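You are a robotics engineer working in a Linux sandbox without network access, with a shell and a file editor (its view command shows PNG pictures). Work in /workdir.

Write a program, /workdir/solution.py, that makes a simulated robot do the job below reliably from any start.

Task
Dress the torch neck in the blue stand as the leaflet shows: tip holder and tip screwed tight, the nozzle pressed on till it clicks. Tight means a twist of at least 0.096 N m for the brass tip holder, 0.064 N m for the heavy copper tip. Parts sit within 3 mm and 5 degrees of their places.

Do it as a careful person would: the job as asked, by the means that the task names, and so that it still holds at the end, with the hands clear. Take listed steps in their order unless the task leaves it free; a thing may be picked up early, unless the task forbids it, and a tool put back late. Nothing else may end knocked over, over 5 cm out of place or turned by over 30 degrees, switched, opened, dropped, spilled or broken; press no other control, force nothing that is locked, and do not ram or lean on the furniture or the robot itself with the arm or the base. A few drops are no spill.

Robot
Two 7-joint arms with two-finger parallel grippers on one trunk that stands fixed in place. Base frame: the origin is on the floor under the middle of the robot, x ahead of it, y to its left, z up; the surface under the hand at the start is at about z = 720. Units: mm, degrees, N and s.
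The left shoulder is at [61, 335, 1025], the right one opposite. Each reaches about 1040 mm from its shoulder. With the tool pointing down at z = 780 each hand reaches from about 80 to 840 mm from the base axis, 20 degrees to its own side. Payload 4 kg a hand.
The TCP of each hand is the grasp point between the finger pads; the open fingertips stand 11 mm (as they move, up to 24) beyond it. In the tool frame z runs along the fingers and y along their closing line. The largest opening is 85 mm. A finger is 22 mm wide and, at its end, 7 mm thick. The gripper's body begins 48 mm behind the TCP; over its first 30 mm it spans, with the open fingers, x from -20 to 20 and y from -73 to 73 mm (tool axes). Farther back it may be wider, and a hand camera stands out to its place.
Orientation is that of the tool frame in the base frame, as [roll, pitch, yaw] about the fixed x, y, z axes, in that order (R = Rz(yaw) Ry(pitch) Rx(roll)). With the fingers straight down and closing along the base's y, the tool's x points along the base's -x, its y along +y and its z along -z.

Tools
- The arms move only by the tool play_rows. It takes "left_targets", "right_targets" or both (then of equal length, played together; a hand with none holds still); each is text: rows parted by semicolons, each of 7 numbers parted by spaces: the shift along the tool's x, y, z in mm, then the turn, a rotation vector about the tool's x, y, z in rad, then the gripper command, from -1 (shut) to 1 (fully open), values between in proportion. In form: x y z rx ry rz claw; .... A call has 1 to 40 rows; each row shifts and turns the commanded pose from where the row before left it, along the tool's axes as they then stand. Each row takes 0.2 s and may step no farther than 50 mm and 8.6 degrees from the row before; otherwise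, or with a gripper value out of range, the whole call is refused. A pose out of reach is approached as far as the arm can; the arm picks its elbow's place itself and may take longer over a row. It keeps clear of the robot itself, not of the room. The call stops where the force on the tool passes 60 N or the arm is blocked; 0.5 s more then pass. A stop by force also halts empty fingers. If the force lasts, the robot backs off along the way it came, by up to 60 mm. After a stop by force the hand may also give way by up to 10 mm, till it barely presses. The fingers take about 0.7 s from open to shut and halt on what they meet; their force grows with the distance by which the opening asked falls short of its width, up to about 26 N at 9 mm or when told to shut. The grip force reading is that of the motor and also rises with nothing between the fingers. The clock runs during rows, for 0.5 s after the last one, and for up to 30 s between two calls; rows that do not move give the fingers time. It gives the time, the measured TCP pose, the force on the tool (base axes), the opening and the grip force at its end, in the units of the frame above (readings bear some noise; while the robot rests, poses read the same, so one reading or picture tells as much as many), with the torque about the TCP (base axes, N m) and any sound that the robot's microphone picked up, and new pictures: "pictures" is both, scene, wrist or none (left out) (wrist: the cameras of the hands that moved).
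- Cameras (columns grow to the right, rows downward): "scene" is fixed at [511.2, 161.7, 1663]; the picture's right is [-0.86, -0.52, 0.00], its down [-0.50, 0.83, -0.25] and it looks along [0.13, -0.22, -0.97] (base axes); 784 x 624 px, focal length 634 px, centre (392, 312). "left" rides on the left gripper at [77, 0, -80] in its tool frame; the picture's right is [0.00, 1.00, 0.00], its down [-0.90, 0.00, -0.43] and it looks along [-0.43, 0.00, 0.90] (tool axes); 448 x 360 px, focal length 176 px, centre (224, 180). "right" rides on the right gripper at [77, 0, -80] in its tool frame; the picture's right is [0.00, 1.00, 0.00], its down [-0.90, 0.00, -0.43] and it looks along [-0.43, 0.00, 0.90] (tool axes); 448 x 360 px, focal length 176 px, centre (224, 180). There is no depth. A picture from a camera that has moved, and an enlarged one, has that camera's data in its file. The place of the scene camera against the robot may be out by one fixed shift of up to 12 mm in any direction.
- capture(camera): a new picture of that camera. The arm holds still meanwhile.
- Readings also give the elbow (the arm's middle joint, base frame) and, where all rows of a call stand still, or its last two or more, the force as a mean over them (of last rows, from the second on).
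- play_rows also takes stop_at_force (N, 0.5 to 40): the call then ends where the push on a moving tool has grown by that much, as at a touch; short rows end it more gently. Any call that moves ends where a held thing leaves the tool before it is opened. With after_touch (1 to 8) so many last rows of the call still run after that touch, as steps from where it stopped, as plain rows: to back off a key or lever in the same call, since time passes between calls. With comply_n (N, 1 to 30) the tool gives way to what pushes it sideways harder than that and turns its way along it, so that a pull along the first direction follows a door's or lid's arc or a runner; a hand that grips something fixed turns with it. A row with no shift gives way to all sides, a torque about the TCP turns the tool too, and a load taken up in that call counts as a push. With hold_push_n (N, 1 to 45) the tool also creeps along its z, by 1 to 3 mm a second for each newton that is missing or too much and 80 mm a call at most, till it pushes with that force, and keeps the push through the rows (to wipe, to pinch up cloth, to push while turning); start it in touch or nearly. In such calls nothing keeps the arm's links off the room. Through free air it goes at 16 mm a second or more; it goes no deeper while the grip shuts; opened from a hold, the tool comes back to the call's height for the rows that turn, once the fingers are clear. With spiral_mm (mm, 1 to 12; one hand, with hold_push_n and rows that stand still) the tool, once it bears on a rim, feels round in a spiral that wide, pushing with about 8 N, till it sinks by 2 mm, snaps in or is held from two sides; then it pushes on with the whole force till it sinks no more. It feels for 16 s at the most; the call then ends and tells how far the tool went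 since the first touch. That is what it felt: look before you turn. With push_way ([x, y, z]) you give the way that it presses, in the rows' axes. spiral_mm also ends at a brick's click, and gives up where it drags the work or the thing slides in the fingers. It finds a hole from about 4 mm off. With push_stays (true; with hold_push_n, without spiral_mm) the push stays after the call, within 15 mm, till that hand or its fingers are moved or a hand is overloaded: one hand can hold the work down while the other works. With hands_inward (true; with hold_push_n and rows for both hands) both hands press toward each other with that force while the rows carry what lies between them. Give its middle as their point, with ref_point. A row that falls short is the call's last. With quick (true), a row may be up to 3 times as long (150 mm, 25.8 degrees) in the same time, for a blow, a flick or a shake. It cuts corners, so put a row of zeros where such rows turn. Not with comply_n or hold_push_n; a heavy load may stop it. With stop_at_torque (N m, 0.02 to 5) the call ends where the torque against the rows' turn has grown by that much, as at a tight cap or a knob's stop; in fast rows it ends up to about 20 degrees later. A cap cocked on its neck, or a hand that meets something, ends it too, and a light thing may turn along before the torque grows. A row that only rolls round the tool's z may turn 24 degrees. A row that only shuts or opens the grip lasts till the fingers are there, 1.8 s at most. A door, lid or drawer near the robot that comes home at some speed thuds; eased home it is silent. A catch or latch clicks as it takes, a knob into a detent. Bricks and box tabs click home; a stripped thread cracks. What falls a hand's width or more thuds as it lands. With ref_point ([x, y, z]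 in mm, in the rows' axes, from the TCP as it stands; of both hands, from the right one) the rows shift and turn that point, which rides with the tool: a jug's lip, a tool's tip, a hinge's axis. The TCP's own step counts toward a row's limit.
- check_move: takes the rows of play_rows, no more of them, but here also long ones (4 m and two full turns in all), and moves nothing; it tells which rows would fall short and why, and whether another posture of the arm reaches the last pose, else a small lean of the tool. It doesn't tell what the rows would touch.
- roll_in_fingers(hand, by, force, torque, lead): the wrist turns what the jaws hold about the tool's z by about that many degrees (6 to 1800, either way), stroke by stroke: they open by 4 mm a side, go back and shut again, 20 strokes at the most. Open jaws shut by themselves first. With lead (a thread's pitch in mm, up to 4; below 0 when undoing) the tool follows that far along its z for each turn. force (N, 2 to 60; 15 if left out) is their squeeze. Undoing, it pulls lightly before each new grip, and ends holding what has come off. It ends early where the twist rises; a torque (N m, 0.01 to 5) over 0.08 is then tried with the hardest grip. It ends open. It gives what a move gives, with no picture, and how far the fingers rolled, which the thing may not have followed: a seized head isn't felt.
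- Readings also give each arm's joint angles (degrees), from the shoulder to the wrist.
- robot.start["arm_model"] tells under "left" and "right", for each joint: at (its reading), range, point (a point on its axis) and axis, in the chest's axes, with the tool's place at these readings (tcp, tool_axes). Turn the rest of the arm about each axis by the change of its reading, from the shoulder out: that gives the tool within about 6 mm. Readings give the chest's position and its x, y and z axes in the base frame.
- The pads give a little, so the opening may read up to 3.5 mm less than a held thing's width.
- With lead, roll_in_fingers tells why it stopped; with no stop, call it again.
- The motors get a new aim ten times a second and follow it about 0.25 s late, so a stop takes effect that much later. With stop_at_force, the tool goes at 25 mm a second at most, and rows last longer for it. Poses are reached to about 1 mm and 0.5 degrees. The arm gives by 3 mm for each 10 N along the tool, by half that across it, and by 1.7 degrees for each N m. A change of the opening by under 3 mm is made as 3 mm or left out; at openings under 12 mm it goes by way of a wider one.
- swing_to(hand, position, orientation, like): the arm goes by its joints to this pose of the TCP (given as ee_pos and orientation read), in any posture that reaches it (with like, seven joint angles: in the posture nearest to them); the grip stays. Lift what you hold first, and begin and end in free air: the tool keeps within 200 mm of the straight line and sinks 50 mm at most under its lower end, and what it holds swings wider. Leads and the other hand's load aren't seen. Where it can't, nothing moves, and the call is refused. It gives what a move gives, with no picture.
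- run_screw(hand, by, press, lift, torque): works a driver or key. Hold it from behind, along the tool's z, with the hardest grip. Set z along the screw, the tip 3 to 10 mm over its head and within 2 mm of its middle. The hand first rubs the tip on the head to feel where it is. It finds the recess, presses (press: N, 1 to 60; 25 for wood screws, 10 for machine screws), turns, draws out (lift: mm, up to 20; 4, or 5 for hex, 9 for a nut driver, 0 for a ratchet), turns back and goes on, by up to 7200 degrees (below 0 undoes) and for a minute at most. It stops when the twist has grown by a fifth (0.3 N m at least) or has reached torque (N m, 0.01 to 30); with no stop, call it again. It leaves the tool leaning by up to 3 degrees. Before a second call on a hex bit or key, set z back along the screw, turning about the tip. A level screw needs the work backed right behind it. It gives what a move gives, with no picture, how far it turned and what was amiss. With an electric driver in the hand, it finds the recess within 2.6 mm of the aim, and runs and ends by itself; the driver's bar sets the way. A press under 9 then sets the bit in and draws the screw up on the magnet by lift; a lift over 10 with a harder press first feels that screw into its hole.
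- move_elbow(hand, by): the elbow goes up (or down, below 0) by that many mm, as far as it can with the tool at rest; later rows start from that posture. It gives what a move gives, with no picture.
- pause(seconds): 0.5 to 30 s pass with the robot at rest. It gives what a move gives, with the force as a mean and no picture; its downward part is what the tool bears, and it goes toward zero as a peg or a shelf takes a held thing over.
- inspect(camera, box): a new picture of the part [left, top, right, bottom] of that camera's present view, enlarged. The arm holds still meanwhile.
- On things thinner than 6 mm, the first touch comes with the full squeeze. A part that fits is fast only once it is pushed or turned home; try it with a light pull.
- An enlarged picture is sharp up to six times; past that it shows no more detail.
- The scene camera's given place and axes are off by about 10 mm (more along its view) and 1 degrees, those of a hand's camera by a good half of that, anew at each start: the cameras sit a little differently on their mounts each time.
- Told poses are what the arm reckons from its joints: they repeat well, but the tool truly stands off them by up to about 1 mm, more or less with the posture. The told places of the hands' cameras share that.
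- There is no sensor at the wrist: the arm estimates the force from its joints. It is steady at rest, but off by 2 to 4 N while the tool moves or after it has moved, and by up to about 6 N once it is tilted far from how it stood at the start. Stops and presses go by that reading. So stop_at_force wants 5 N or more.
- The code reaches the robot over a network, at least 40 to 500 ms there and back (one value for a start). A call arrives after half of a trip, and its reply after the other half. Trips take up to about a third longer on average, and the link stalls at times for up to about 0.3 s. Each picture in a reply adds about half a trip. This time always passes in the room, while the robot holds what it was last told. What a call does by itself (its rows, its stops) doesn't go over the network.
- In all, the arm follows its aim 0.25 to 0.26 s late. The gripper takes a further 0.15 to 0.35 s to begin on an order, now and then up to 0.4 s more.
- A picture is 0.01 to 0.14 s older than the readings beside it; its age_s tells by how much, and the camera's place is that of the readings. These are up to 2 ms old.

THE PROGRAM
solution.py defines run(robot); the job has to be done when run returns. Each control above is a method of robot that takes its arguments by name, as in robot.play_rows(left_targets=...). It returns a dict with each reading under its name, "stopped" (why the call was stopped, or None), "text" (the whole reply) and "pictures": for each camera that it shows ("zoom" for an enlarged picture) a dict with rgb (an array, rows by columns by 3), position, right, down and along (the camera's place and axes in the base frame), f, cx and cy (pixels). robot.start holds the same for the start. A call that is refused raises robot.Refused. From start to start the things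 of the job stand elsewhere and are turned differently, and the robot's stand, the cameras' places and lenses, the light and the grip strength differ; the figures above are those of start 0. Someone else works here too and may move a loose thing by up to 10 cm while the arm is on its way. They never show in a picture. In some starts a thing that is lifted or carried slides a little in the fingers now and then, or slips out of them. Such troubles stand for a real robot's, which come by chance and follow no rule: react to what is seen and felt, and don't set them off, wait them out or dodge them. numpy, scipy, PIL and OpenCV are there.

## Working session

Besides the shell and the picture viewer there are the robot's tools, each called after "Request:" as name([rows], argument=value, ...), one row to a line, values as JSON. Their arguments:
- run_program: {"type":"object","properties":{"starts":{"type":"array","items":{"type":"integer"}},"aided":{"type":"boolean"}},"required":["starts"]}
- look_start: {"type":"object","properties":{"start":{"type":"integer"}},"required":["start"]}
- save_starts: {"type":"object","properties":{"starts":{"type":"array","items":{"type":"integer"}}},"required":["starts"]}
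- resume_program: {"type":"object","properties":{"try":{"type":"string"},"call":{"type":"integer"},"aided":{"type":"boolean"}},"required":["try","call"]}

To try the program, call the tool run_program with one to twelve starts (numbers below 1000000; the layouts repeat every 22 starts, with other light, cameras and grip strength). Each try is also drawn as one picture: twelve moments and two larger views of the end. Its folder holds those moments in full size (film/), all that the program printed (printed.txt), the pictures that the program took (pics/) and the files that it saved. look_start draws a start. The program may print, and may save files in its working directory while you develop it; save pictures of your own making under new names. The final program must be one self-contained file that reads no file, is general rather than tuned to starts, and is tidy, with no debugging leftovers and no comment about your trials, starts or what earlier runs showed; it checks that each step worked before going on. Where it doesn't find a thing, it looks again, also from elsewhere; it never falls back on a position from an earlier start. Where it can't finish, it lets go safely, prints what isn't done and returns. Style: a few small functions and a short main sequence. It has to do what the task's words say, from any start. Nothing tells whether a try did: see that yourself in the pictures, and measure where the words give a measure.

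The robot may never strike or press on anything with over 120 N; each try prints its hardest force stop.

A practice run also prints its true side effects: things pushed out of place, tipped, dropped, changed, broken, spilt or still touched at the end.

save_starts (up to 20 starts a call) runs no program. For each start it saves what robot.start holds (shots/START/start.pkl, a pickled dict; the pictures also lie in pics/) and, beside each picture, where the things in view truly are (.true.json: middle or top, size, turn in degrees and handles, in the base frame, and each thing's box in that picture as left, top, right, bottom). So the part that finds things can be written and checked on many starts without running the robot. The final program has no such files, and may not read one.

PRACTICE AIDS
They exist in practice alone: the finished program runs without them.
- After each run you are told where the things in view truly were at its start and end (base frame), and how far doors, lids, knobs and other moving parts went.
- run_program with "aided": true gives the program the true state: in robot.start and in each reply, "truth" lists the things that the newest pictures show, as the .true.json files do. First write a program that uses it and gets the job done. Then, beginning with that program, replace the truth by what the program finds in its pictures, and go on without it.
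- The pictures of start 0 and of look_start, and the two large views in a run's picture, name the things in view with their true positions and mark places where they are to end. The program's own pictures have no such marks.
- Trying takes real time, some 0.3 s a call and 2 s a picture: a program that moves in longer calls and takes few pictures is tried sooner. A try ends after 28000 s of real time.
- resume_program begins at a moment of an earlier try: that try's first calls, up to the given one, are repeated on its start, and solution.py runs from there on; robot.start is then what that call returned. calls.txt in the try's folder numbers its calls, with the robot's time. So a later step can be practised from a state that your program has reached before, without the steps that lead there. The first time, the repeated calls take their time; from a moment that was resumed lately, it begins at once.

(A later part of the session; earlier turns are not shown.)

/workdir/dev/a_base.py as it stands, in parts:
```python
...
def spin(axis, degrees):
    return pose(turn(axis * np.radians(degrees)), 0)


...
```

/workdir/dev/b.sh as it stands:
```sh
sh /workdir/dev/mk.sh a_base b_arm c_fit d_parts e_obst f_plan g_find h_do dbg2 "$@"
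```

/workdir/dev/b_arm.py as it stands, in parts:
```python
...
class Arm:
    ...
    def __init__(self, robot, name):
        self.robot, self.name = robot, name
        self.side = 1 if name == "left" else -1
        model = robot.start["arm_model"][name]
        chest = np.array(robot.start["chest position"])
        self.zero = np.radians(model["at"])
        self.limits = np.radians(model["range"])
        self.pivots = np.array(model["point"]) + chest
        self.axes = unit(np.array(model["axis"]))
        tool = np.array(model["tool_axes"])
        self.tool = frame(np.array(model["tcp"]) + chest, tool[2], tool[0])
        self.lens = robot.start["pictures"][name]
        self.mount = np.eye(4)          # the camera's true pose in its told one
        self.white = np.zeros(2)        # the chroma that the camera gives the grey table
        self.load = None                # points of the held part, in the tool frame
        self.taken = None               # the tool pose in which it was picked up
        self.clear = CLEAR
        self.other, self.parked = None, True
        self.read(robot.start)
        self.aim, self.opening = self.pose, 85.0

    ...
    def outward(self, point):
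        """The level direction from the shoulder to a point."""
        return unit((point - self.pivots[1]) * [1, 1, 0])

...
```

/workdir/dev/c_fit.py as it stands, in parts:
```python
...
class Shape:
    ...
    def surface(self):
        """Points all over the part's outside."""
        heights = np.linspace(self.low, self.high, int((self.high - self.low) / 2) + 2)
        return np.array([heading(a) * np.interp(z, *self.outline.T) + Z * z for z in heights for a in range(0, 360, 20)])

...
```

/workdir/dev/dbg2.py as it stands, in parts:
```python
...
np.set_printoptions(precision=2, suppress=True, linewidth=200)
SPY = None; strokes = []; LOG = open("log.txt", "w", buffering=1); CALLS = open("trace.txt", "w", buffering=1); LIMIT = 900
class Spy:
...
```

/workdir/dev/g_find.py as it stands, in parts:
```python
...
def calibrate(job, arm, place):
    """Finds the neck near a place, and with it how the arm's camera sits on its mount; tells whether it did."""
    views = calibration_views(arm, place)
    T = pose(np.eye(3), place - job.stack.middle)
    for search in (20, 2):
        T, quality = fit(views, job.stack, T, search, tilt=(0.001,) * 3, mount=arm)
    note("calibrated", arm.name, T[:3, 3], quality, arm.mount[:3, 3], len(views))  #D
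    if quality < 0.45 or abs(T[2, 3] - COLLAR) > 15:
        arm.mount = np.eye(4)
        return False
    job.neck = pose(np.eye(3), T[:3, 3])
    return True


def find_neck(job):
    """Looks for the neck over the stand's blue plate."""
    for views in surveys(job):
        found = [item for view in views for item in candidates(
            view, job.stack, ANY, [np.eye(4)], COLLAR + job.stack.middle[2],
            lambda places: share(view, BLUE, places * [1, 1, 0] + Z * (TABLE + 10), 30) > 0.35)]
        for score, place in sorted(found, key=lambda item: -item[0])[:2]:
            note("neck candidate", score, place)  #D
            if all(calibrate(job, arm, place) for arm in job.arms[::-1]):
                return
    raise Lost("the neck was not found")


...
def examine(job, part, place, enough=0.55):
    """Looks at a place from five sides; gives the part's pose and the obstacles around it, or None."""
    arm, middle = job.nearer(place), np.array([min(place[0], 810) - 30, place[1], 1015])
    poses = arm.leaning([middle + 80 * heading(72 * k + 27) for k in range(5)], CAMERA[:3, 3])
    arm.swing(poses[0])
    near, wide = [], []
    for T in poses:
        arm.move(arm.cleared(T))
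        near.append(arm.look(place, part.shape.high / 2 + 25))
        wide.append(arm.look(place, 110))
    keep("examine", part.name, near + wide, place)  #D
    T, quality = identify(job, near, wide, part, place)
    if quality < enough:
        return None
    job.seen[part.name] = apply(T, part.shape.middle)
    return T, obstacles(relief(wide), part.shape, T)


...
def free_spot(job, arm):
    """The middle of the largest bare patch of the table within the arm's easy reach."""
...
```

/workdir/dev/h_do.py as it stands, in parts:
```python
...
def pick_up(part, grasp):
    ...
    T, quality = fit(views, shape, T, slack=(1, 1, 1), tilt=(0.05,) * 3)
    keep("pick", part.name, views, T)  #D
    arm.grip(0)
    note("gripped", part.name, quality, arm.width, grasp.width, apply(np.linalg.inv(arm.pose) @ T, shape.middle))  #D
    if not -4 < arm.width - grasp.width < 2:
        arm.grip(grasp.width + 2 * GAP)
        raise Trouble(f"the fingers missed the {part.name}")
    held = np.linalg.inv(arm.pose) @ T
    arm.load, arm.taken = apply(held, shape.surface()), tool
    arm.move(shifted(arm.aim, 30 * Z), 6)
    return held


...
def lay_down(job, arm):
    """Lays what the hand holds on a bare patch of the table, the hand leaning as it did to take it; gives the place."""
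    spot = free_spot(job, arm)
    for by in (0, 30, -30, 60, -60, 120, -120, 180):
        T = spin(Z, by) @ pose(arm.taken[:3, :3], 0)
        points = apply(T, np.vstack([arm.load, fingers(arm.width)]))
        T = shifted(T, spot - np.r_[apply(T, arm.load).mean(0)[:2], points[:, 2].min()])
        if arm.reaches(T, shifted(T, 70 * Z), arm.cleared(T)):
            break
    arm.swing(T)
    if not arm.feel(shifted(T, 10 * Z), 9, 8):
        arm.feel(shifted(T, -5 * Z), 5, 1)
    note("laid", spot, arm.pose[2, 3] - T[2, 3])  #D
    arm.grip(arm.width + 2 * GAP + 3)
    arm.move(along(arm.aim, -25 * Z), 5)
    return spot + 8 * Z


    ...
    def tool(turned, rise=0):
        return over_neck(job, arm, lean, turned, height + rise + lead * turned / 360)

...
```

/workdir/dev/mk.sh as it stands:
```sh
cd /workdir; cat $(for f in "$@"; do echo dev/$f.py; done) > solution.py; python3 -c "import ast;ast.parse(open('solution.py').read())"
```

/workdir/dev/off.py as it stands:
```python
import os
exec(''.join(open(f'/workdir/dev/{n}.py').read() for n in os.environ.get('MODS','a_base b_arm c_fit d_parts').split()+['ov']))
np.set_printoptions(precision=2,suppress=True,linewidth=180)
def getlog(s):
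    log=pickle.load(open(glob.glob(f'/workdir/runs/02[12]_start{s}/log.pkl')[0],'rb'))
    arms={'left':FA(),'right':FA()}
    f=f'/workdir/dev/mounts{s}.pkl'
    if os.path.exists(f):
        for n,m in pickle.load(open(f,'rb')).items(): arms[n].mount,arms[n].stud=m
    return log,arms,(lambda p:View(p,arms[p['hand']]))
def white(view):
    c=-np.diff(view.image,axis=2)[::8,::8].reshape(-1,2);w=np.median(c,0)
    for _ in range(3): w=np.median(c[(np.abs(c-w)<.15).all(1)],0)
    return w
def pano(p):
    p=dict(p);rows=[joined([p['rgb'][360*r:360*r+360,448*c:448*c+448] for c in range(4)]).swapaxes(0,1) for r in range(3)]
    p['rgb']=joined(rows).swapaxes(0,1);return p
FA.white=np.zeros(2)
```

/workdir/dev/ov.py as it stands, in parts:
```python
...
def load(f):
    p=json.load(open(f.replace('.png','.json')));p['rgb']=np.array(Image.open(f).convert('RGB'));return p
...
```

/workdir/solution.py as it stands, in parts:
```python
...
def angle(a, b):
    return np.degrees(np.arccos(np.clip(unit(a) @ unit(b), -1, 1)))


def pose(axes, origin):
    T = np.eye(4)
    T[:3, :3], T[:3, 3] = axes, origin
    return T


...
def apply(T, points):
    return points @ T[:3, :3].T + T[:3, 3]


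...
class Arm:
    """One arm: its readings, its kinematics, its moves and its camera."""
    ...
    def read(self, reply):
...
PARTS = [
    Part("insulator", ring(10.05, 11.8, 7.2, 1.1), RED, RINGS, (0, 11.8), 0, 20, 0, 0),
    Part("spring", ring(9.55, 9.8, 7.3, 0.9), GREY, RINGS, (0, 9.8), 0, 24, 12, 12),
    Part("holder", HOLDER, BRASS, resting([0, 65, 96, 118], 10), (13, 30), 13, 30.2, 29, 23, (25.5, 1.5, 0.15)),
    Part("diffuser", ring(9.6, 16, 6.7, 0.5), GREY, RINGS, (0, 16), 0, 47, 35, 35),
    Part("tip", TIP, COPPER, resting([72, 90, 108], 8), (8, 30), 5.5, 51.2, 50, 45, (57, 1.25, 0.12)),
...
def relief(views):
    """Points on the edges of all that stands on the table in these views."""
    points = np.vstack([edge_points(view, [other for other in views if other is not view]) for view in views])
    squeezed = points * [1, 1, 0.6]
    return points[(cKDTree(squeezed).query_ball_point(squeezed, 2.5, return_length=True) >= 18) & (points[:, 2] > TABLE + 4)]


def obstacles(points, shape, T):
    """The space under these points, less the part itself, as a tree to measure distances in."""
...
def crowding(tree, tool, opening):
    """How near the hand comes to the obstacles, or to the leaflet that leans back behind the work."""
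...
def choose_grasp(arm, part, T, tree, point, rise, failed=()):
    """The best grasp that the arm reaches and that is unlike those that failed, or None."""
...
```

```bash
cd /workdir/dev
python3 - <<'E'
def sub(f,a,b,n=1):
    s=open(f).read();assert s.count(a)>=1,(f,a);open(f,'w').write(s.replace(a,b) if n==0 else s.replace(a,b,n))
g='g_find.py'
sub(g,'''and with it how the arm's camera sits on its mount; tells whether it did."""''','''and with it how the arm's camera sits on its mount; gives its pose or None."""''')
sub(g,'''        return False
    job.neck = pose(np.eye(3), T[:3, 3])
    return True
''','''        return None
    return pose(np.eye(3), T[:3, 3])
''')
sub(g,'''            if all(calibrate(job, arm, place) for arm in job.arms[::-1]):
                return
''','''            if calibrate(job, job.arms[1], place) is not None:
                job.neck = calibrate(job, job.arms[0], place)
            if job.neck is not None:
                return
''')
sub('dbg2.py','LIMIT = 900','LIMIT = 750')
E
cat > lint.py <<'E'
import symtable,builtins,sys,ast
src=open(sys.argv[1] if len(sys.argv)>1 else '/workdir/solution.py').read()
top=symtable.symtable(src,'s','exec');glob={s.get_name() for s in top.get_symbols() if s.is_assigned() or s.is_imported() or s.is_namespace()}
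used=set()
def walk(t):
    for s in t.get_symbols():
        if s.is_referenced() and (s.is_global() or t is top):
            used.add(s.get_name())
            if s.get_name() not in glob and not hasattr(builtins,s.get_name()): print('undefined',s.get_name(),'in',t.get_name())
    for c in t.get_children(): walk(c)
walk(top);print('unused',sorted(glob-used-{'run'}))
E
sh b.sh; python3 lint.py
cat > /tmp/plan.py <<'E'
import os;os.environ['OMP_NUM_THREADS']='1';os.environ['MODS']='a_base b_arm c_fit d_parts e_obst f_plan'
exec(open('/workdir/dev/off.py').read())
poses=pickle.load(open('/workdir/dev/poses.pkl','rb'))
class RB: pass
def one(s):
    log,arms,V=getlog(s);rb=RB();rb.start=pickle.load(open(f'/workdir/shots/{s}/start.pkl','rb'))
    A={n:Arm(rb,n) for n in ('left','right')};o=''
    for k,part in enumerate(PARTS):
        out,t,c=log['close'][part.name];T=poses[s][part.name];arm=A['left' if k<3 else 'right']
        f=f'/tmp/rel{s}{part.name}.npy'
        if not os.path.exists(f): np.save(f,relief([V(x[1]) for x in out]))
        t0=time.time();tree=obstacles(np.load(f),part.shape,T);stud=arms['left'].stud;stud=stud[:3,3] if stud.ndim==2 else stud
        b=choose_grasp(arm,part,T,tree,stud+Z*part.perch,[32,32,32,53,53,83][k]+20-part.perch)
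        if not b: o+=f'{s} {part.name} none\n';continue
        cost,_,G,end,w,direct=b;H=np.linalg.inv(G)@end
        o+=f'{s} {part.name:9s} cost {cost:.2f} crowd {crowding(tree,G,w+6):.2f} lean {angle(G[:3,2],-Z):.0f} slant {np.degrees(np.arctan2(H[0,2],-H[2,2])):.0f} mid {apply(H,Z*np.mean(part.zone))[[0,2]].round()} {"" if direct else "INDIRECT"} {time.time()-t0:.0f}s\n'
    return o
from multiprocessing import Pool
with Pool(2) as p: print(''.join(p.map(one,[int(a) for a in sys.argv[1:]] or range(8),1)))
E
timeout 550 python3 /tmp/plan.py
```

```text
unused ['time']
0 insulator cost 1.03 crowd 0.00 lean 6 slant -6 mid [ 2. 20.]  2s
0 spring    cost 1.34 crowd 0.04 lean 4 slant -6 mid [ 0. 21.]  3s
0 holder    cost 0.98 crowd 0.06 lean 6 slant 90 mid [-4. 20.]  2s
0 diffuser  cost 0.73 crowd 0.01 lean 1 slant 0 mid [ 4. 18.]  3s
0 tip       cost 1.53 crowd 1.03 lean 1 slant 90 mid [ 2. 20.]  3s
0 nozzle    cost 1.96 crowd 0.43 lean 0 slant 90 mid [-28.  21.]  5s
1 insulator cost 1.23 crowd 0.00 lean 13 slant -12 mid [ 6. 20.]  3s
1 spring    cost 1.72 crowd 0.16 lean 13 slant -12 mid [ 6. 21.]  3s
1 holder    cost 4.31 crowd 0.00 lean 21 slant 14 mid [ 6. 21.] INDIRECT 2s
1 diffuser  cost 0.61 crowd 0.00 lean 0 slant 0 mid [-0. 18.]  3s
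1 tip       cost 0.85 crowd 0.00 lean 1 slant 90 mid [-8. 20.]  3s
1 nozzle    cost 2.76 crowd 0.08 lean 25 slant 120 mid [-12.   9.] INDIRECT 9s
2 insulator cost 1.03 crowd 0.00 lean 6 slant -6 mid [ 2. 20.]  2s
2 spring    cost 2.72 crowd 1.06 lean 12 slant -12 mid [ 8. 21.]  6s
2 holder    cost 1.38 crowd 0.13 lean 6 slant 90 mid [-8. 20.]  2s
2 diffuser  cost 1.66 crowd 0.07 lean 20 slant 20 mid [-8. 23.]  4s
2 tip       cost 0.43 crowd 0.00 lean 1 slant 90 mid [ 0. 20.]  2s
2 nozzle    cost 0.79 crowd 0.24 lean 6 slant 84 mid [-12.  21.]  3s
3 insulator cost 0.91 crowd 0.00 lean 0 slant 0 mid [-0. 20.]  2s
3 spring    cost 1.25 crowd 0.00 lean 1 slant 0 mid [ 0. 21.]  2s
3 holder    cost 1.16 crowd 0.24 lean 6 slant 90 mid [-4. 20.]  3s
3 diffuser  cost 0.61 crowd 0.00 lean 0 slant 0 mid [-0. 18.]  3s
3 tip       cost 3.92 crowd 0.64 lean 6 slant -84 mid [-10.  20.] INDIRECT 2s
3 nozzle    cost 3.31 crowd 0.99 lean 46 slant 45 mid [-4. 31.]  5s
4 insulator cost 0.91 crowd 0.00 lean 0 slant 0 mid [ 0. 20.]  2s
4 spring    cost 1.64 crowd 0.09 lean 12 slant -12 mid [ 6. 21.]  3s
4 holder    cost 1.26 crowd 0.06 lean 12 slant 84 mid [-4. 21.]  2s
4 diffuser  cost 2.45 crowd 0.94 lean 1 slant 90 mid [-12.  19.]  3s
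4 tip       cost 0.56 crowd 0.12 lean 1 slant 90 mid [ 0. 20.]  2s
4 nozzle    cost 1.51 crowd 0.51 lean 0 slant 90 mid [-27.  19.]  3s
5 insulator cost 1.40 crowd 0.00 lean 20 slant -20 mid [ 8. 20.]  2s
5 spring    cost 1.36 crowd 0.00 lean 6 slant -6 mid [ 2. 21.]  2s
5 holder    cost 0.93 crowd 0.00 lean 6 slant 90 mid [-4. 20.]  2s
5 diffuser  cost 3.20 crowd 1.35 lean 45 slant 45 mid [-10.  22.]  5s
5 tip       cost 0.43 crowd 0.00 lean 1 slant 90 mid [ 0. 20.]  2s
5 nozzle    cost 6.56 crowd 1.82 lean 47 slant 135 mid [12. 36.] INDIRECT 8s
6 insulator cost 0.91 crowd 0.00 lean 0 slant 0 mid [-0. 20.]  3s
6 spring    cost 1.24 crowd 0.00 lean 0 slant 0 mid [-0. 21.]  2s
6 holder    cost 0.93 crowd 0.00 lean 6 slant 90 mid [-4. 20.]  3s
6 diffuser  cost 0.80 crowd 0.02 lean 6 slant 6 mid [-4. 18.]  4s
6 tip       cost 4.29 crowd 0.00 lean 20 slant 100 mid [-6. 21.] INDIRECT 3s
6 nozzle    cost 3.46 crowd 0.21 lean 21 slant -110 mid [-8. 21.] INDIRECT 6s
7 insulator cost 1.21 crowd 0.00 lean 12 slant -12 mid [ 6. 20.]  2s
7 spring    cost 2.45 crowd 0.61 lean 30 slant -30 mid [ 8. 21.]  5s
7 holder    cost 3.83 crowd 0.05 lean 6 slant -132 mid [-2. 20.] INDIRECT 2s
7 diffuser  cost 0.93 crowd 0.01 lean 6 slant -6 mid [-6. 19.]  4s
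7 tip       cost 3.79 crowd 0.00 lean 6 slant -92 mid [-0. 21.] INDIRECT 3s
7 nozzle    cost 0.87 crowd 0.32 lean 9 slant 84 mid [-16.  21.]  3s
```

```bash
cd /workdir/dev
python3 - <<'E'
def sub(f,a,b,n=1):
    s=open(f).read();assert s.count(a)>=1,(f,a);open(f,'w').write(s.replace(a,b) if n==0 else s.replace(a,b,n))
h='h_do.py'
sub(h,'''    """Lays what the hand holds on a bare patch of the table, the hand leaning as it did to take it; gives the place."""
    spot = free_spot(job, arm)
    for by in (0, 30, -30, 60, -60, 120, -120, 180):
        T = spin(Z, by) @ pose(arm.taken[:3, :3], 0)
''','''    """Lays the held part on a bare patch of the table, turned so that it is easy to take again; gives the place."""
    spot = free_spot(job, arm)
    ways = np.column_stack([arm.grasp.tool[:3, 0], arm.grasp.part[:3, 2]])
    for by in sorted(range(0, 360, 20), key=lambda by: -(arm.outward(spot) @ spin(Z, by)[:3, :3] @ ways).min()):
        T = spin(Z, by) @ pose(arm.grasp.tool[:3, :3], 0)
''')
sub(h,'arm.load, arm.taken = apply(held, shape.surface()), tool','arm.load, arm.grasp = apply(held, shape.surface()), grasp')
sub('b_arm.py','self.taken = None               # the tool pose in which it was picked up','self.grasp = None               # how it was picked up')
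E
sh b.sh; python3 lint.py
```

```text
unused ['time']
```

Request:
run_program(starts=[0,1,2,3,4,5,6,7,8,9,10,11], aided=true)

```text
start 0: the simulator could not run this start; take another

start 1: the program did not end by itself; ended at 403 s after 193 calls; force stops 0; side effects: none; picture: runs/026_start1/film.png
truly, at the start (base frame, mm): blue torch neck stand middle [653.0, -103.0, 774.0], turned -126.0 degrees; red neck insulator middle [684.0, 152.0, 738.0], turned -39.0 degrees; steel nozzle spring middle [708.0, 87.0, 725.0], turned -33.0 degrees; white gas diffuser middle [583.0, -247.0, 728.0], turned 70.0 degrees; brass tip holder middle [824.0, 168.0, 728.0], turned 86.0 degrees; heavy copper tip middle [760.0, -337.0, 738.0], turned 165.0 degrees; conical nozzle middle [726.0, -375.0, 739.0], turned -35.0 degrees; small spares board middle [712.0, -299.0, 734.0], turned -92.0 degrees; blue work t-shirt middle [732.0, -542.0, 768.0], its own corners (two of the hem, then the upper outer ends) [[724.0, -448.0, 728.0], [751.0, -553.0, 726.0], [603.0, -462.0, 736.0], [792.0, -473.0, 725.0]], the middle of its top edge [700.0, -653.0, 729.0], 12% lying open; grey laundry tray middle [710.0, -550.0, 750.0], turned 180.0 degrees; small parts board middle [687.0, 168.0, 729.0], turned -89.0 degrees
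truly, at the end (base frame, mm): blue torch neck stand middle [653.0, -103.0, 774.0], turned -126.0 degrees; red neck insulator middle [652.0, 161.0, 738.0], turned -42.0 degrees; steel nozzle spring middle [708.0, 87.0, 725.0], turned -33.0 degrees; white gas diffuser middle [583.0, -247.0, 728.0], turned 70.0 degrees; brass tip holder middle [824.0, 168.0, 728.0], turned 86.0 degrees; heavy copper tip middle [760.0, -337.0, 738.0], turned 165.0 degrees; conical nozzle middle [726.0, -375.0, 739.0], turned -35.0 degrees; small parts board middle [687.0, 168.0, 729.0], turned -89.0 degrees; folded blue t-shirt middle [727.0, 417.0, 749.0], turned -89.0 degrees; small spares board middle [712.0, -299.0, 734.0], turned -92.0 degrees; blue work t-shirt middle [732.0, -542.0, 768.0], its own corners (two of the hem, then the upper outer ends) [[724.0, -448.0, 728.0], [751.0, -553.0, 726.0], [603.0, -462.0, 736.0], [792.0, -473.0, 725.0]], the middle of its top edge [700.0, -653.0, 729.0], 12% lying open; folded blue t-shirt middle [732.0, 422.0, 729.0], turned -91.0 degrees; grey laundry tray middle [710.0, -550.0, 750.0], turned 180.0 degrees
Trying again with the insulator: the fingers met something beside the insulator

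start 2: the program ran to its end; ended at 2164 s after 1331 calls; force stops 0; side effects: none; picture: runs/026_start2/film.png
truly, at the start (base frame, mm): blue torch neck stand middle [720.0, 80.0, 774.0], turned -117.0 degrees; red neck insulator middle [724.0, 287.0, 738.0], turned 58.0 degrees; steel nozzle spring middle [599.0, 316.0, 737.0], turned -28.0 degrees; white gas diffuser middle [827.0, -74.0, 728.0], turned -9.0 degrees; brass tip holder middle [580.0, 261.0, 740.0], turned -154.0 degrees; heavy copper tip middle [581.0, -110.0, 726.0], turned 32.0 degrees; conical nozzle middle [611.0, -37.0, 733.0], turned 71.0 degrees; small parts board middle [661.0, 263.0, 729.0], turned -105.0 degrees; folded blue t-shirt middle [727.0, 617.0, 749.0], turned -89.0 degrees; folded blue t-shirt middle [732.0, 622.0, 729.0], turned -91.0 degrees; small spares board middle [705.0, -115.0, 734.0], turned -90.0 degrees
truly, at the end (base frame, mm): blue torch neck stand middle [720.0, 80.0, 774.0], turned -117.0 degrees; red neck insulator middle [706.0, 53.0, 804.0], turned 72.0 degrees; steel nozzle spring middle [599.0, 316.0, 737.0], turned -28.0 degrees; white gas diffuser middle [827.0, -74.0, 728.0], turned -9.0 degrees; brass tip holder middle [580.0, 261.0, 740.0], turned -154.0 degrees; heavy copper tip middle [581.0, -110.0, 726.0], turned 32.0 degrees; conical nozzle middle [611.0, -37.0, 733.0], turned 71.0 degrees; blue work t-shirt middle [732.0, -342.0, 768.0], its own corners (two of the hem, then the upper outer ends) [[724.0, -248.0, 728.0], [751.0, -353.0, 726.0], [603.0, -262.0, 736.0], [792.0, -273.0, 725.0]], the middle of its top edge [700.0, -453.0, 729.0], 12% lying open; small parts board middle [661.0, 263.0, 729.0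], turned -105.0 degrees; grey laundry tray middle [710.0, -350.0, 750.0], turned 180.0 degrees; folded blue t-shirt middle [727.0, 617.0, 749.0], turned -89.0 degrees; folded blue t-shirt middle [732.0, 622.0, 729.0], turned -91.0 degrees
Trying again with the insulator: the left arm fell short
Trying again with the insulator: the insulator would not go on
Trying again with the insulator: the left arm fell short
Trying again with the insulator: the left arm fell short
Trying again with the insulator: the left arm fell short
Trying again with the insulator: the insulator has turned in the fingers
Trying again with the insulator: the insulator has turned in the fingers
Not done: spring, holder, diffuser, tip, nozzle, as the spring was not found.

start 3: the program ran to its end; ended at 1614 s after 826 calls; force stops 0; side effects: none; picture: runs/026_start3/film.png
truly, at the start (base frame, mm): blue torch neck stand middle [603.0, 42.0, 774.0], turned -5.0 degrees; red neck insulator middle [521.0, 324.0, 726.0], turned -92.0 degrees; steel nozzle spring middle [736.0, 202.0, 725.0], turned 92.0 degrees; white gas diffuser middle [588.0, -72.0, 728.0], turned 38.0 degrees; brass tip holder middle [627.0, 283.0, 740.0], turned -19.0 degrees; heavy copper tip middle [788.0, -227.0, 726.0], turned -34.0 degrees; conical nozzle middle [648.0, -167.0, 745.0], turned -104.0 degrees; small parts board middle [712.0, 295.0, 729.0], turned -94.0 degrees; small spares board middle [675.0, -196.0, 734.0], turned -89.0 degrees
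truly, at the end (base frame, mm): blue torch neck stand middle [603.0, 42.0, 774.0], turned -5.0 degrees; red neck insulator middle [633.0, 39.0, 804.0], turned -179.0 degrees; steel nozzle spring middle [633.0, 39.0, 815.0], turned -81.0 degrees; white gas diffuser middle [633.0, 39.0, 841.0], turned 9.0 degrees; brass tip holder middle [633.0, 39.0, 835.0], turned 122.0 degrees; heavy copper tip middle [633.0, 39.0, 861.0], turned -170.0 degrees; conical nozzle middle [648.0, -167.0, 745.0], turned -104.0 degrees; blue work t-shirt middle [682.0, -392.0, 768.0], its own corners (two of the hem, then the upper outer ends) [[674.0, -298.0, 728.0], [701.0, -403.0, 726.0], [553.0, -312.0, 736.0], [742.0, -323.0, 725.0]], the middle of its top edge [650.0, -503.0, 729.0], 12% lying open; grey laundry tray middle [660.0, -400.0, 750.0], turned 180.0 degrees; folded blue t-shirt middle [677.0, 567.0, 749.0], turned -89.0 degrees; folded blue t-shirt middle [682.0, 572.0, 729.0], turned -91.0 degrees; small parts board middle [712.0, 295.0, 729.0], turned -94.0 degrees; small spares board middle [675.0, -196.0, 734.0], turned -89.0 degrees
Trying again with the holder: row 1 steps farther than a row can; nothing moved
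Trying again with the tip: row 1 steps farther than a row can; nothing moved
Not done: tip, nozzle, as the tip could not be fitted.

start 4: the program did not end by itself; ended at 98 s after 60 calls; force stops 0; side effects: none; picture: runs/026_start4/film.png
truly, at the start (base frame, mm): blue torch neck stand middle [657.0, 13.0, 774.0], turned -129.0 degrees; red neck insulator middle [739.0, 318.0, 726.0], turned -58.0 degrees; steel nozzle spring middle [767.0, 142.0, 725.0], turned 60.0 degrees; white gas diffuser middle [585.0, -264.0, 729.0], turned 7.0 degrees; brass tip holder middle [783.0, 222.0, 728.0], turned -125.0 degrees; heavy copper tip middle [581.0, -166.0, 738.0], turned -80.0 degrees; conical nozzle middle [700.0, -289.0, 733.0], turned 142.0 degrees; small spares board middle [643.0, -182.0, 734.0], turned -81.0 degrees; small parts board middle [655.0, 235.0, 729.0], turned -90.0 degrees; blue work t-shirt middle [682.0, -442.0, 768.0], its own corners (two of the hem, then the upper outer ends) [[674.0, -348.0, 728.0], [701.0, -453.0, 726.0], [553.0, -362.0, 736.0], [742.0, -373.0, 725.0]], the middle of its top edge [650.0, -553.0, 729.0], 12% lying open; grey laundry tray middle [660.0, -450.0, 750.0], turned 180.0 degrees; folded blue t-shirt middle [677.0, 517.0, 749.0], turned -89.0 degrees; folded blue t-shirt middle [682.0, 522.0, 729.0], turned -91.0 degrees
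truly, at the end (base frame, mm): blue torch neck stand middle [657.0, 13.0, 774.0], turned -129.0 degrees; red neck insulator middle [739.0, 318.0, 726.0], turned -58.0 degrees; steel nozzle spring middle [767.0, 142.0, 725.0], turned 60.0 degrees; white gas diffuser middle [585.0, -264.0, 729.0], turned 7.0 degrees; brass tip holder middle [783.0, 222.0, 728.0], turned -125.0 degrees; heavy copper tip middle [581.0, -166.0, 738.0], turned -80.0 degrees; conical nozzle middle [700.0, -289.0, 733.0], turned 142.0 degrees; small spares board middle [643.0, -182.0, 734.0], turned -81.0 degrees; folded blue t-shirt middle [677.0, 517.0, 749.0], turned -89.0 degrees; folded blue t-shirt middle [682.0, 522.0, 729.0], turned -91.0 degrees; small parts board middle [655.0, 235.0, 729.0], turned -90.0 degrees; torch neck leaflet middle [942.0, 34.0, 853.0], turned -84.0 degrees

start 5: the program ran to its end; ended at 1642 s after 828 calls; force stops 0; side effects: none; picture: runs/026_start5/film.png
truly, at the start (base frame, mm): blue torch neck stand middle [719.0, 120.0, 774.0], turned 50.0 degrees; red neck insulator middle [864.0, 449.0, 726.0], turned 35.0 degrees; steel nozzle spring middle [608.0, 247.0, 725.0], turned -86.0 degrees; white gas diffuser middle [814.0, -198.0, 728.0], turned 102.0 degrees; brass tip holder middle [567.0, 362.0, 728.0], turned -121.0 degrees; heavy copper tip middle [657.0, -25.0, 726.0], turned 167.0 degrees; conical nozzle middle [698.0, -182.0, 745.0], turned 76.0 degrees; small parts board middle [728.0, 367.0, 729.0], turned -95.0 degrees
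truly, at the end (base frame, mm): blue torch neck stand middle [717.0, 123.0, 774.0], turned 52.0 degrees; red neck insulator middle [735.0, 146.0, 804.0], turned 26.0 degrees; steel nozzle spring middle [735.0, 147.0, 815.0], turned 36.0 degrees; white gas diffuser middle [814.0, -198.0, 728.0], turned 102.0 degrees; brass tip holder middle [735.0, 147.0, 835.0], turned 175.0 degrees; heavy copper tip middle [657.0, -25.0, 726.0], turned 167.0 degrees; conical nozzle middle [698.0, -182.0, 745.0], turned 76.0 degrees; blue work t-shirt middle [732.0, -342.0, 768.0], its own corners (two of the hem, then the upper outer ends) [[724.0, -248.0, 728.0], [751.0, -353.0, 726.0], [603.0, -262.0, 736.0], [792.0, -273.0, 725.0]], the middle of its top edge [700.0, -453.0, 729.0], 12% lying open; grey laundry tray middle [710.0, -350.0, 750.0], turned 180.0 degrees; small parts board middle [728.0, 367.0, 729.0], turned -95.0 degrees; folded blue t-shirt middle [727.0, 617.0, 749.0], turned -89.0 degrees; folded blue t-shirt middle [732.0, 622.0, 729.0], turned -91.0 degrees; small spares board middle [686.0, -139.0, 734.0], turned -96.0 degrees
Trying again with the spring: the spring has turned in the fingers
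Trying again with the holder: the holder is not home yet
Trying again with the holder: the holder is not home yet
Not done: holder, diffuser, tip, nozzle, as the holder could not be fitted.

start 6: the simulator could not run this start; take another

start 7: the program did not end by itself; ended at 49 s after 45 calls; force stops 0; side effects: none; picture: runs/026_start7/film.png
truly, at the start (base frame, mm): blue torch neck stand middle [696.0, -72.0, 774.0], turned 81.0 degrees; red neck insulator middle [678.0, 104.0, 726.0], turned -113.0 degrees; steel nozzle spring middle [640.0, 262.0, 725.0], turned 1.0 degrees; white gas diffuser middle [732.0, -190.0, 728.0], turned 34.0 degrees; brass tip holder middle [725.0, 159.0, 728.0], turned -178.0 degrees; heavy copper tip middle [719.0, -339.0, 738.0], turned 88.0 degrees; conical nozzle middle [519.0, -231.0, 733.0], turned 160.0 degrees; small spares board middle [701.0, -296.0, 734.0], turned -89.0 degrees; small parts board middle [615.0, 188.0, 729.0], turned -90.0 degrees; blue work t-shirt middle [682.0, -492.0, 768.0], its own corners (two of the hem, then the upper outer ends) [[674.0, -398.0, 728.0], [701.0, -503.0, 726.0], [553.0, -412.0, 736.0], [742.0, -423.0, 725.0]], the middle of its top edge [650.0, -603.0, 729.0], 12% lying open; grey laundry tray middle [660.0, -500.0, 750.0], turned 180.0 degrees; folded blue t-shirt middle [677.0, 467.0, 749.0], turned -89.0 degrees
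truly, at the end (base frame, mm): blue torch neck stand middle [696.0, -72.0, 774.0], turned 81.0 degrees; red neck insulator middle [678.0, 104.0, 726.0], turned -113.0 degrees; steel nozzle spring middle [640.0, 262.0, 725.0], turned 1.0 degrees; white gas diffuser middle [732.0, -190.0, 728.0], turned 34.0 degrees; brass tip holder middle [725.0, 159.0, 728.0], turned -178.0 degrees; heavy copper tip middle [719.0, -339.0, 738.0], turned 88.0 degrees; conical nozzle middle [519.0, -231.0, 733.0], turned 160.0 degrees; folded blue t-shirt middle [677.0, 467.0, 749.0], turned -89.0 degrees; folded blue t-shirt middle [682.0, 472.0, 729.0], turned -91.0 degrees; torch neck leaflet middle [990.0, -67.0, 853.0], turned -102.0 degrees; small parts board middle [615.0, 188.0, 729.0], turned -90.0 degrees; small spares board middle [701.0, -296.0, 734.0], turned -89.0 degrees

start 8: the program did not end by itself; ended at 977 s after 491 calls; force stops 0; side effects: none; picture: runs/026_start8/film.png
truly, at the start (base frame, mm): blue torch neck stand middle [734.0, 58.0, 774.0], turned -98.0 degrees; red neck insulator middle [568.0, 216.0, 738.0], turned -65.0 degrees; steel nozzle spring middle [517.0, 212.0, 731.0], turned 49.0 degrees; white gas diffuser middle [631.0, -282.0, 728.0], turned -180.0 degrees; brass tip holder middle [582.0, 288.0, 740.0], turned -161.0 degrees; heavy copper tip middle [727.0, -133.0, 726.0], turned -162.0 degrees; conical nozzle middle [640.0, -132.0, 739.0], turned 140.0 degrees; small spares board middle [655.0, -215.0, 734.0], turned -90.0 degrees; small parts board middle [590.0, 254.0, 729.0], turned -103.0 degrees; folded blue t-shirt middle [677.0, 517.0, 749.0], turned -89.0 degrees; folded blue t-shirt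 middle [682.0, 522.0, 729.0], turned -91.0 degrees; blue work t-shirt middle [682.0, -442.0, 768.0], its own corners (two of the hem, then the upper outer ends) [[674.0, -348.0, 728.0], [701.0, -453.0, 726.0], [553.0, -362.0, 736.0], [742.0, -373.0, 725.0]], the middle of its top edge [650.0, -553.0, 729.0], 12% lying open
truly, at the end (base frame, mm): blue torch neck stand middle [731.0, 57.0, 774.0], turned -101.0 degrees; red neck insulator middle [725.0, 27.0, 804.0], turned -88.0 degrees; steel nozzle spring middle [725.0, 28.0, 815.0], turned 168.0 degrees; white gas diffuser middle [631.0, -282.0, 728.0], turned -180.0 degrees; brass tip holder middle [725.0, 28.0, 840.0], turned -30.0 degrees; heavy copper tip middle [727.0, -133.0, 726.0], turned -162.0 degrees; conical nozzle middle [640.0, -132.0, 739.0], turned 140.0 degrees; small spares board middle [655.0, -215.0, 734.0], turned -90.0 degrees; torch neck leaflet middle [981.0, 48.0, 853.0], turned -91.0 degrees; small parts board middle [590.0, 254.0, 729.0], turned -103.0 degrees; folded blue t-shirt middle [677.0, 517.0, 749.0], turned -89.0 degrees; blue work t-shirt middle [682.0, -442.0, 768.0], its own corners (two of the hem, then the upper outer ends) [[674.0, -348.0, 728.0], [701.0, -453.0, 726.0], [553.0, -362.0, 736.0], [742.0, -373.0, 725.0]], the middle of its top edge [650.0, -553.0, 729.0], 12% lying open; folded blue t-shirt middle [682.0, 522.0, 729.0], turned -91.0 degrees; grey laundry tray middle [660.0, -450.0, 750.0], turned 180.0 degrees; red towel middle [949.0, -482.0, 735.0], its own corners [[943.0, -431.0, 721.0], [855.0, -398.0, 758.0], [816.0, -544.0, 734.0], [1077.0, -546.0, 721.0]], 39% lying open
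Trying again with the holder: row 1 steps farther than a row can; nothing moved
Trying again with the holder: the left arm fell short
Trying again with the holder: the holder is not on the neck

start 9: the program ran to its end; ended at 1330 s after 712 calls; force stops 0; side effects: none; picture: runs/026_start9/film.png
truly, at the start (base frame, mm): blue torch neck stand middle [639.0, -32.0, 774.0], turned 66.0 degrees; red neck insulator middle [547.0, 232.0, 726.0], turned -72.0 degrees; steel nozzle spring middle [634.0, 150.0, 725.0], turned 18.0 degrees; white gas diffuser middle [800.0, -122.0, 728.0], turned -103.0 degrees; brass tip holder middle [711.0, 290.0, 734.0], turned 97.0 degrees; heavy copper tip middle [606.0, -230.0, 738.0], turned 60.0 degrees; conical nozzle middle [699.0, -266.0, 745.0], turned 48.0 degrees; small parts board middle [699.0, 231.0, 729.0], turned -89.0 degrees; small spares board middle [699.0, -218.0, 734.0], turned -102.0 degrees; blue work t-shirt middle [682.0, -442.0, 768.0], its own corners (two of the hem, then the upper outer ends) [[674.0, -348.0, 728.0], [701.0, -453.0, 726.0], [553.0, -362.0, 736.0], [742.0, -373.0, 725.0]], the middle of its top edge [650.0, -553.0, 729.0], 12% lying open; folded blue t-shirt middle [677.0, 517.0, 749.0], turned -89.0 degrees; folded blue t-shirt middle [682.0, 522.0, 729.0], turned -91.0 degrees; grey laundry tray middle [660.0, -450.0, 750.0], turned 180.0 degrees
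truly, at the end (base frame, mm): blue torch neck stand middle [639.0, -32.0, 774.0], turned 66.0 degrees; red neck insulator middle [651.0, -5.0, 804.0], turned 127.0 degrees; steel nozzle spring middle [651.0, -5.0, 815.0], turned 21.0 degrees; white gas diffuser middle [800.0, -122.0, 728.0], turned -103.0 degrees; brass tip holder middle [652.0, -5.0, 835.0], turned 156.0 degrees; heavy copper tip middle [606.0, -230.0, 738.0], turned 60.0 degrees; conical nozzle middle [699.0, -266.0, 745.0], turned 48.0 degrees; small spares board middle [699.0, -218.0, 734.0], turned -102.0 degrees; small parts board middle [699.0, 231.0, 729.0], turned -89.0 degrees; torch neck leaflet middle [944.0, 57.0, 853.0], turned -92.0 degrees; folded blue t-shirt middle [677.0, 517.0, 749.0], turned -89.0 degrees; folded blue t-shirt middle [682.0, 522.0, 729.0], turned -91.0 degrees
Trying again with the holder: row 1 steps farther than a row can; nothing moved
Trying again with the holder: row 1 steps farther than a row can; nothing moved
Trying again with the holder: the right arm fell short
Trying again with the holder: row 1 steps farther than a row can; nothing moved
Trying again with the holder: the right arm fell short
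Trying again with the holder: the right arm fell short
Trying again with the holder: row 1 steps farther than a row can; nothing moved
Trying again with the holder: the right arm fell short
Trying again with the holder: row 1 steps farther than a row can; nothing moved
Not done: holder, diffuser, tip, nozzle, as the holder could not be fitted.

start 10: the program ran to its end; ended at 1886 s after 866 calls; force stops 0; side effects: none; picture: runs/026_start10/film.png
truly, at the start (base frame, mm): blue torch neck stand middle [675.0, -134.0, 774.0], turned 174.0 degrees; red neck insulator middle [702.0, 88.0, 738.0], turned 161.0 degrees; steel nozzle spring middle [735.0, 61.0, 731.0], turned -140.0 degrees; white gas diffuser middle [787.0, -293.0, 728.0], turned 177.0 degrees; brass tip holder middle [563.0, 227.0, 728.0], turned 102.0 degrees; heavy copper tip middle [784.0, -233.0, 726.0], turned 20.0 degrees; conical nozzle middle [538.0, -397.0, 733.0], turned 55.0 degrees; small spares board middle [617.0, -282.0, 734.0], turned -90.0 degrees; blue work t-shirt middle [683.0, -542.0, 768.0], its own corners (two of the hem, then the upper outer ends) [[674.0, -448.0, 728.0], [702.0, -552.0, 726.0], [554.0, -461.0, 736.0], [742.0, -473.0, 725.0]], the middle of its top edge [650.0, -652.0, 729.0], 12% lying open; grey laundry tray middle [660.0, -550.0, 750.0], turned -180.0 degrees; small parts board middle [704.0, 136.0, 729.0], turned -112.0 degrees
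truly, at the end (base frame, mm): blue torch neck stand middle [675.0, -134.0, 774.0], turned 174.0 degrees; red neck insulator middle [645.0, -131.0, 804.0], turned -149.0 degrees; steel nozzle spring middle [645.0, -131.0, 815.0], turned 79.0 degrees; white gas diffuser middle [645.0, -132.0, 841.0], turned -93.0 degrees; brass tip holder middle [645.0, -131.0, 835.0], turned 165.0 degrees; heavy copper tip middle [645.0, -131.0, 863.0], turned -78.0 degrees; conical nozzle middle [538.0, -397.0, 733.0], turned 55.0 degrees; folded blue t-shirt middle [676.0, 418.0, 749.0], turned -89.0 degrees; small spares board middle [617.0, -282.0, 734.0], turned -90.0 degrees; folded blue t-shirt middle [682.0, 422.0, 729.0], turned -91.0 degrees; blue work t-shirt middle [683.0, -542.0, 768.0], its own corners (two of the hem, then the upper outer ends) [[674.0, -448.0, 728.0], [702.0, -552.0, 726.0], [554.0, -461.0, 736.0], [742.0, -473.0, 725.0]], the middle of its top edge [650.0, -652.0, 729.0], 12% lying open; grey laundry tray middle [660.0, -550.0, 750.0], turned -180.0 degrees; small parts board middle [704.0, 136.0, 729.0], turned -112.0 degrees
Trying again with the spring: the spring is stuck 6 mm too high
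Trying again with the tip: row 1 steps farther than a row can; nothing moved
Not done: tip, nozzle, as the tip could not be fitted.

start 11: the program did not end by itself; ended at 45 s after 45 calls; force stops 0; side effects: none; picture: runs/026_start11/film.png
truly, at the start (base frame, mm): blue torch neck stand middle [727.0, -126.0, 774.0], turned -29.0 degrees; red neck insulator middle [620.0, 195.0, 726.0], turned -102.0 degrees; steel nozzle spring middle [645.0, 157.0, 725.0], turned -6.0 degrees; white gas diffuser middle [767.0, -293.0, 740.0], turned 10.0 degrees; brass tip holder middle [771.0, 106.0, 728.0], turned -161.0 degrees; heavy copper tip middle [535.0, -230.0, 726.0], turned 170.0 degrees; conical nozzle middle [716.0, -415.0, 733.0], turned -93.0 degrees; small parts board middle [649.0, 55.0, 729.0], turned -95.0 degrees; folded blue t-shirt middle [676.0, 418.0, 749.0], turned -89.0 degrees; folded blue t-shirt middle [682.0, 422.0, 729.0], turned -91.0 degrees; blue work t-shirt middle [683.0, -542.0, 768.0], its own corners (two of the hem, then the upper outer ends) [[674.0, -448.0, 728.0], [702.0, -552.0, 726.0], [554.0, -461.0, 736.0], [742.0, -473.0, 725.0]], the middle of its top edge [650.0, -652.0, 729.0], 12% lying open; grey laundry tray middle [660.0, -550.0, 750.0], turned 180.0 degrees
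truly, at the end (base frame, mm): blue torch neck stand middle [727.0, -126.0, 774.0], turned -29.0 degrees; red neck insulator middle [620.0, 195.0, 726.0], turned -102.0 degrees; steel nozzle spring middle [645.0, 157.0, 725.0], turned -6.0 degrees; white gas diffuser middle [767.0, -293.0, 740.0], turned 10.0 degrees; brass tip holder middle [771.0, 106.0, 728.0], turned -161.0 degrees; heavy copper tip middle [535.0, -230.0, 726.0], turned 170.0 degrees; conical nozzle middle [716.0, -415.0, 733.0], turned -93.0 degrees; folded blue t-shirt middle [676.0, 418.0, 749.0], turned -89.0 degrees; small spares board middle [691.0, -323.0, 734.0], turned -73.0 degrees; folded blue t-shirt middle [682.0, 422.0, 729.0], turned -91.0 degrees; torch neck leaflet middle [981.0, -193.0, 853.0], turned -89.0 degrees; small parts board middle [649.0, 55.0, 729.0], turned -95.0 degrees
```

```bash
cd /workdir/runs; free -m; for s in 0 1 4 6 7 8 11; do echo == $s; ls 026_start$s | head -8 | tr '\n' ' '; cat 026_start$s/printed.txt | tail -3 | cut -c1-300; tail -2 026_start$s/log.txt | cut -c1-200; stat -c '%y' 026_start$s/trace.txt 026_start$s/solution.py; done; dmesg 2>/dev/null | tail -5
```

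```text
               total        used        free      shared  buff/cache   available
Mem:            3984         353        3070          13         783        3630
Swap:              0           0           0
== 0
k0138_examine_insulator.pkl log.txt pics printed.txt solution.py trace.txt [113 213s] candidates insulator [(0.83, 576.0, 63.0), (0.75, 572.0, 68.0), (0.62, 864.0, -500.0), (0.56, 891.0, -557.0), (0.49, 882.0, -537.0)]
[138 246s] identify insulator [575.52  62.64 730.  ] [572.19  68.04 726.02] [ 0.01 -0.    1.  ] {'insulator': 0.93}
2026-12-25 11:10:45.986297293 +0000
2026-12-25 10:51:59.766282848 +0000
== 1
calls.txt film film.png k0137_examine_insulator.pkl k0179_examine_insulator.pkl log.txt pics printed.txt Trying again with the insulator: the fingers met something beside the insulator
[150 352s] trouble the fingers met something beside the insulator ([654.0, 160.0, 738.0], 3) fit_part:1289 fetch:1256 pick_up:1007
[179 390s] identify insulator [684.78 151.82 738.64] [669.86 159.79 726.41] [ 0.99 -0.09  0.05] {'insulator': 0.22}
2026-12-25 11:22:20.162330479 +0000
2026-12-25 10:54:06.341399939 +0000
== 4
calls.txt film film.png log.txt pics printed.txt solution.py trace.txt [33 33s] neck candidate 0.68 [628.06 -19.1  809.8 ]
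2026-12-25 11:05:29.026282140 +0000
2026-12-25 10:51:57.898243363 +0000
== 6
k0138_examine_insulator.pkl log.txt pics printed.txt solution.py trace.txt [113 204s] candidates insulator [(0.75, 713.0, 254.0), (0.52, 894.0, -412.0), (0.47, 890.0, -349.0), (0.42, 894.0, -326.0), (0.4, 854.0, -426.0)]
[138 234s] identify insulator [712.84 254.45 730.  ] [712.63 254.84 726.03] [-0. -0.  1.] {'insulator': 0.81}
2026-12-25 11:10:41.962297100 +0000
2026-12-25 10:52:58.035622056 +0000
== 7
calls.txt film film.png log.txt pics printed.txt solution.py trace.txt [33 30s] neck candidate 0.76 [693.73 -41.79 809.8 ]
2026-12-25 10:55:10.407652295 +0000
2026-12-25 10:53:02.496802753 +0000
== 8
calls.txt film film.png k0143_examine_insulator.pkl k0158_pick_insulator.pkl k0170_neck_.pkl k0172_inhand_insulator.pkl k0185_sits_insulator.pkl Trying again with the holder: row 1 steps farther than a row can; nothing moved
Trying again with the holder: the left arm fell short
Trying again with the holder: the holder is not on the neck
[438 912s] identify holder [581.78 288.26 739.59] [567.53 274.08 731.39] [ 0.8  -0.31  0.51] {'holder': 0.09}
[467 935s] candidates holder [(0.57, 763.0, -58.0), (0.56, 767.0, 143.0), (0.35, 882.0, 337.0), (0.32, 873.0, 558.0), (0.28, 872.0, 356.0)]
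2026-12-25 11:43:51.898392232 +0000
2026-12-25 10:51:58.021425958 +0000
== 11
calls.txt film film.png log.txt pics printed.txt solution.py trace.txt [33 28s] neck candidate 0.64 [ 747.46 -144.58  809.8 ]
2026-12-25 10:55:06.210252365 +0000
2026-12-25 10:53:03.577170443 +0000
```

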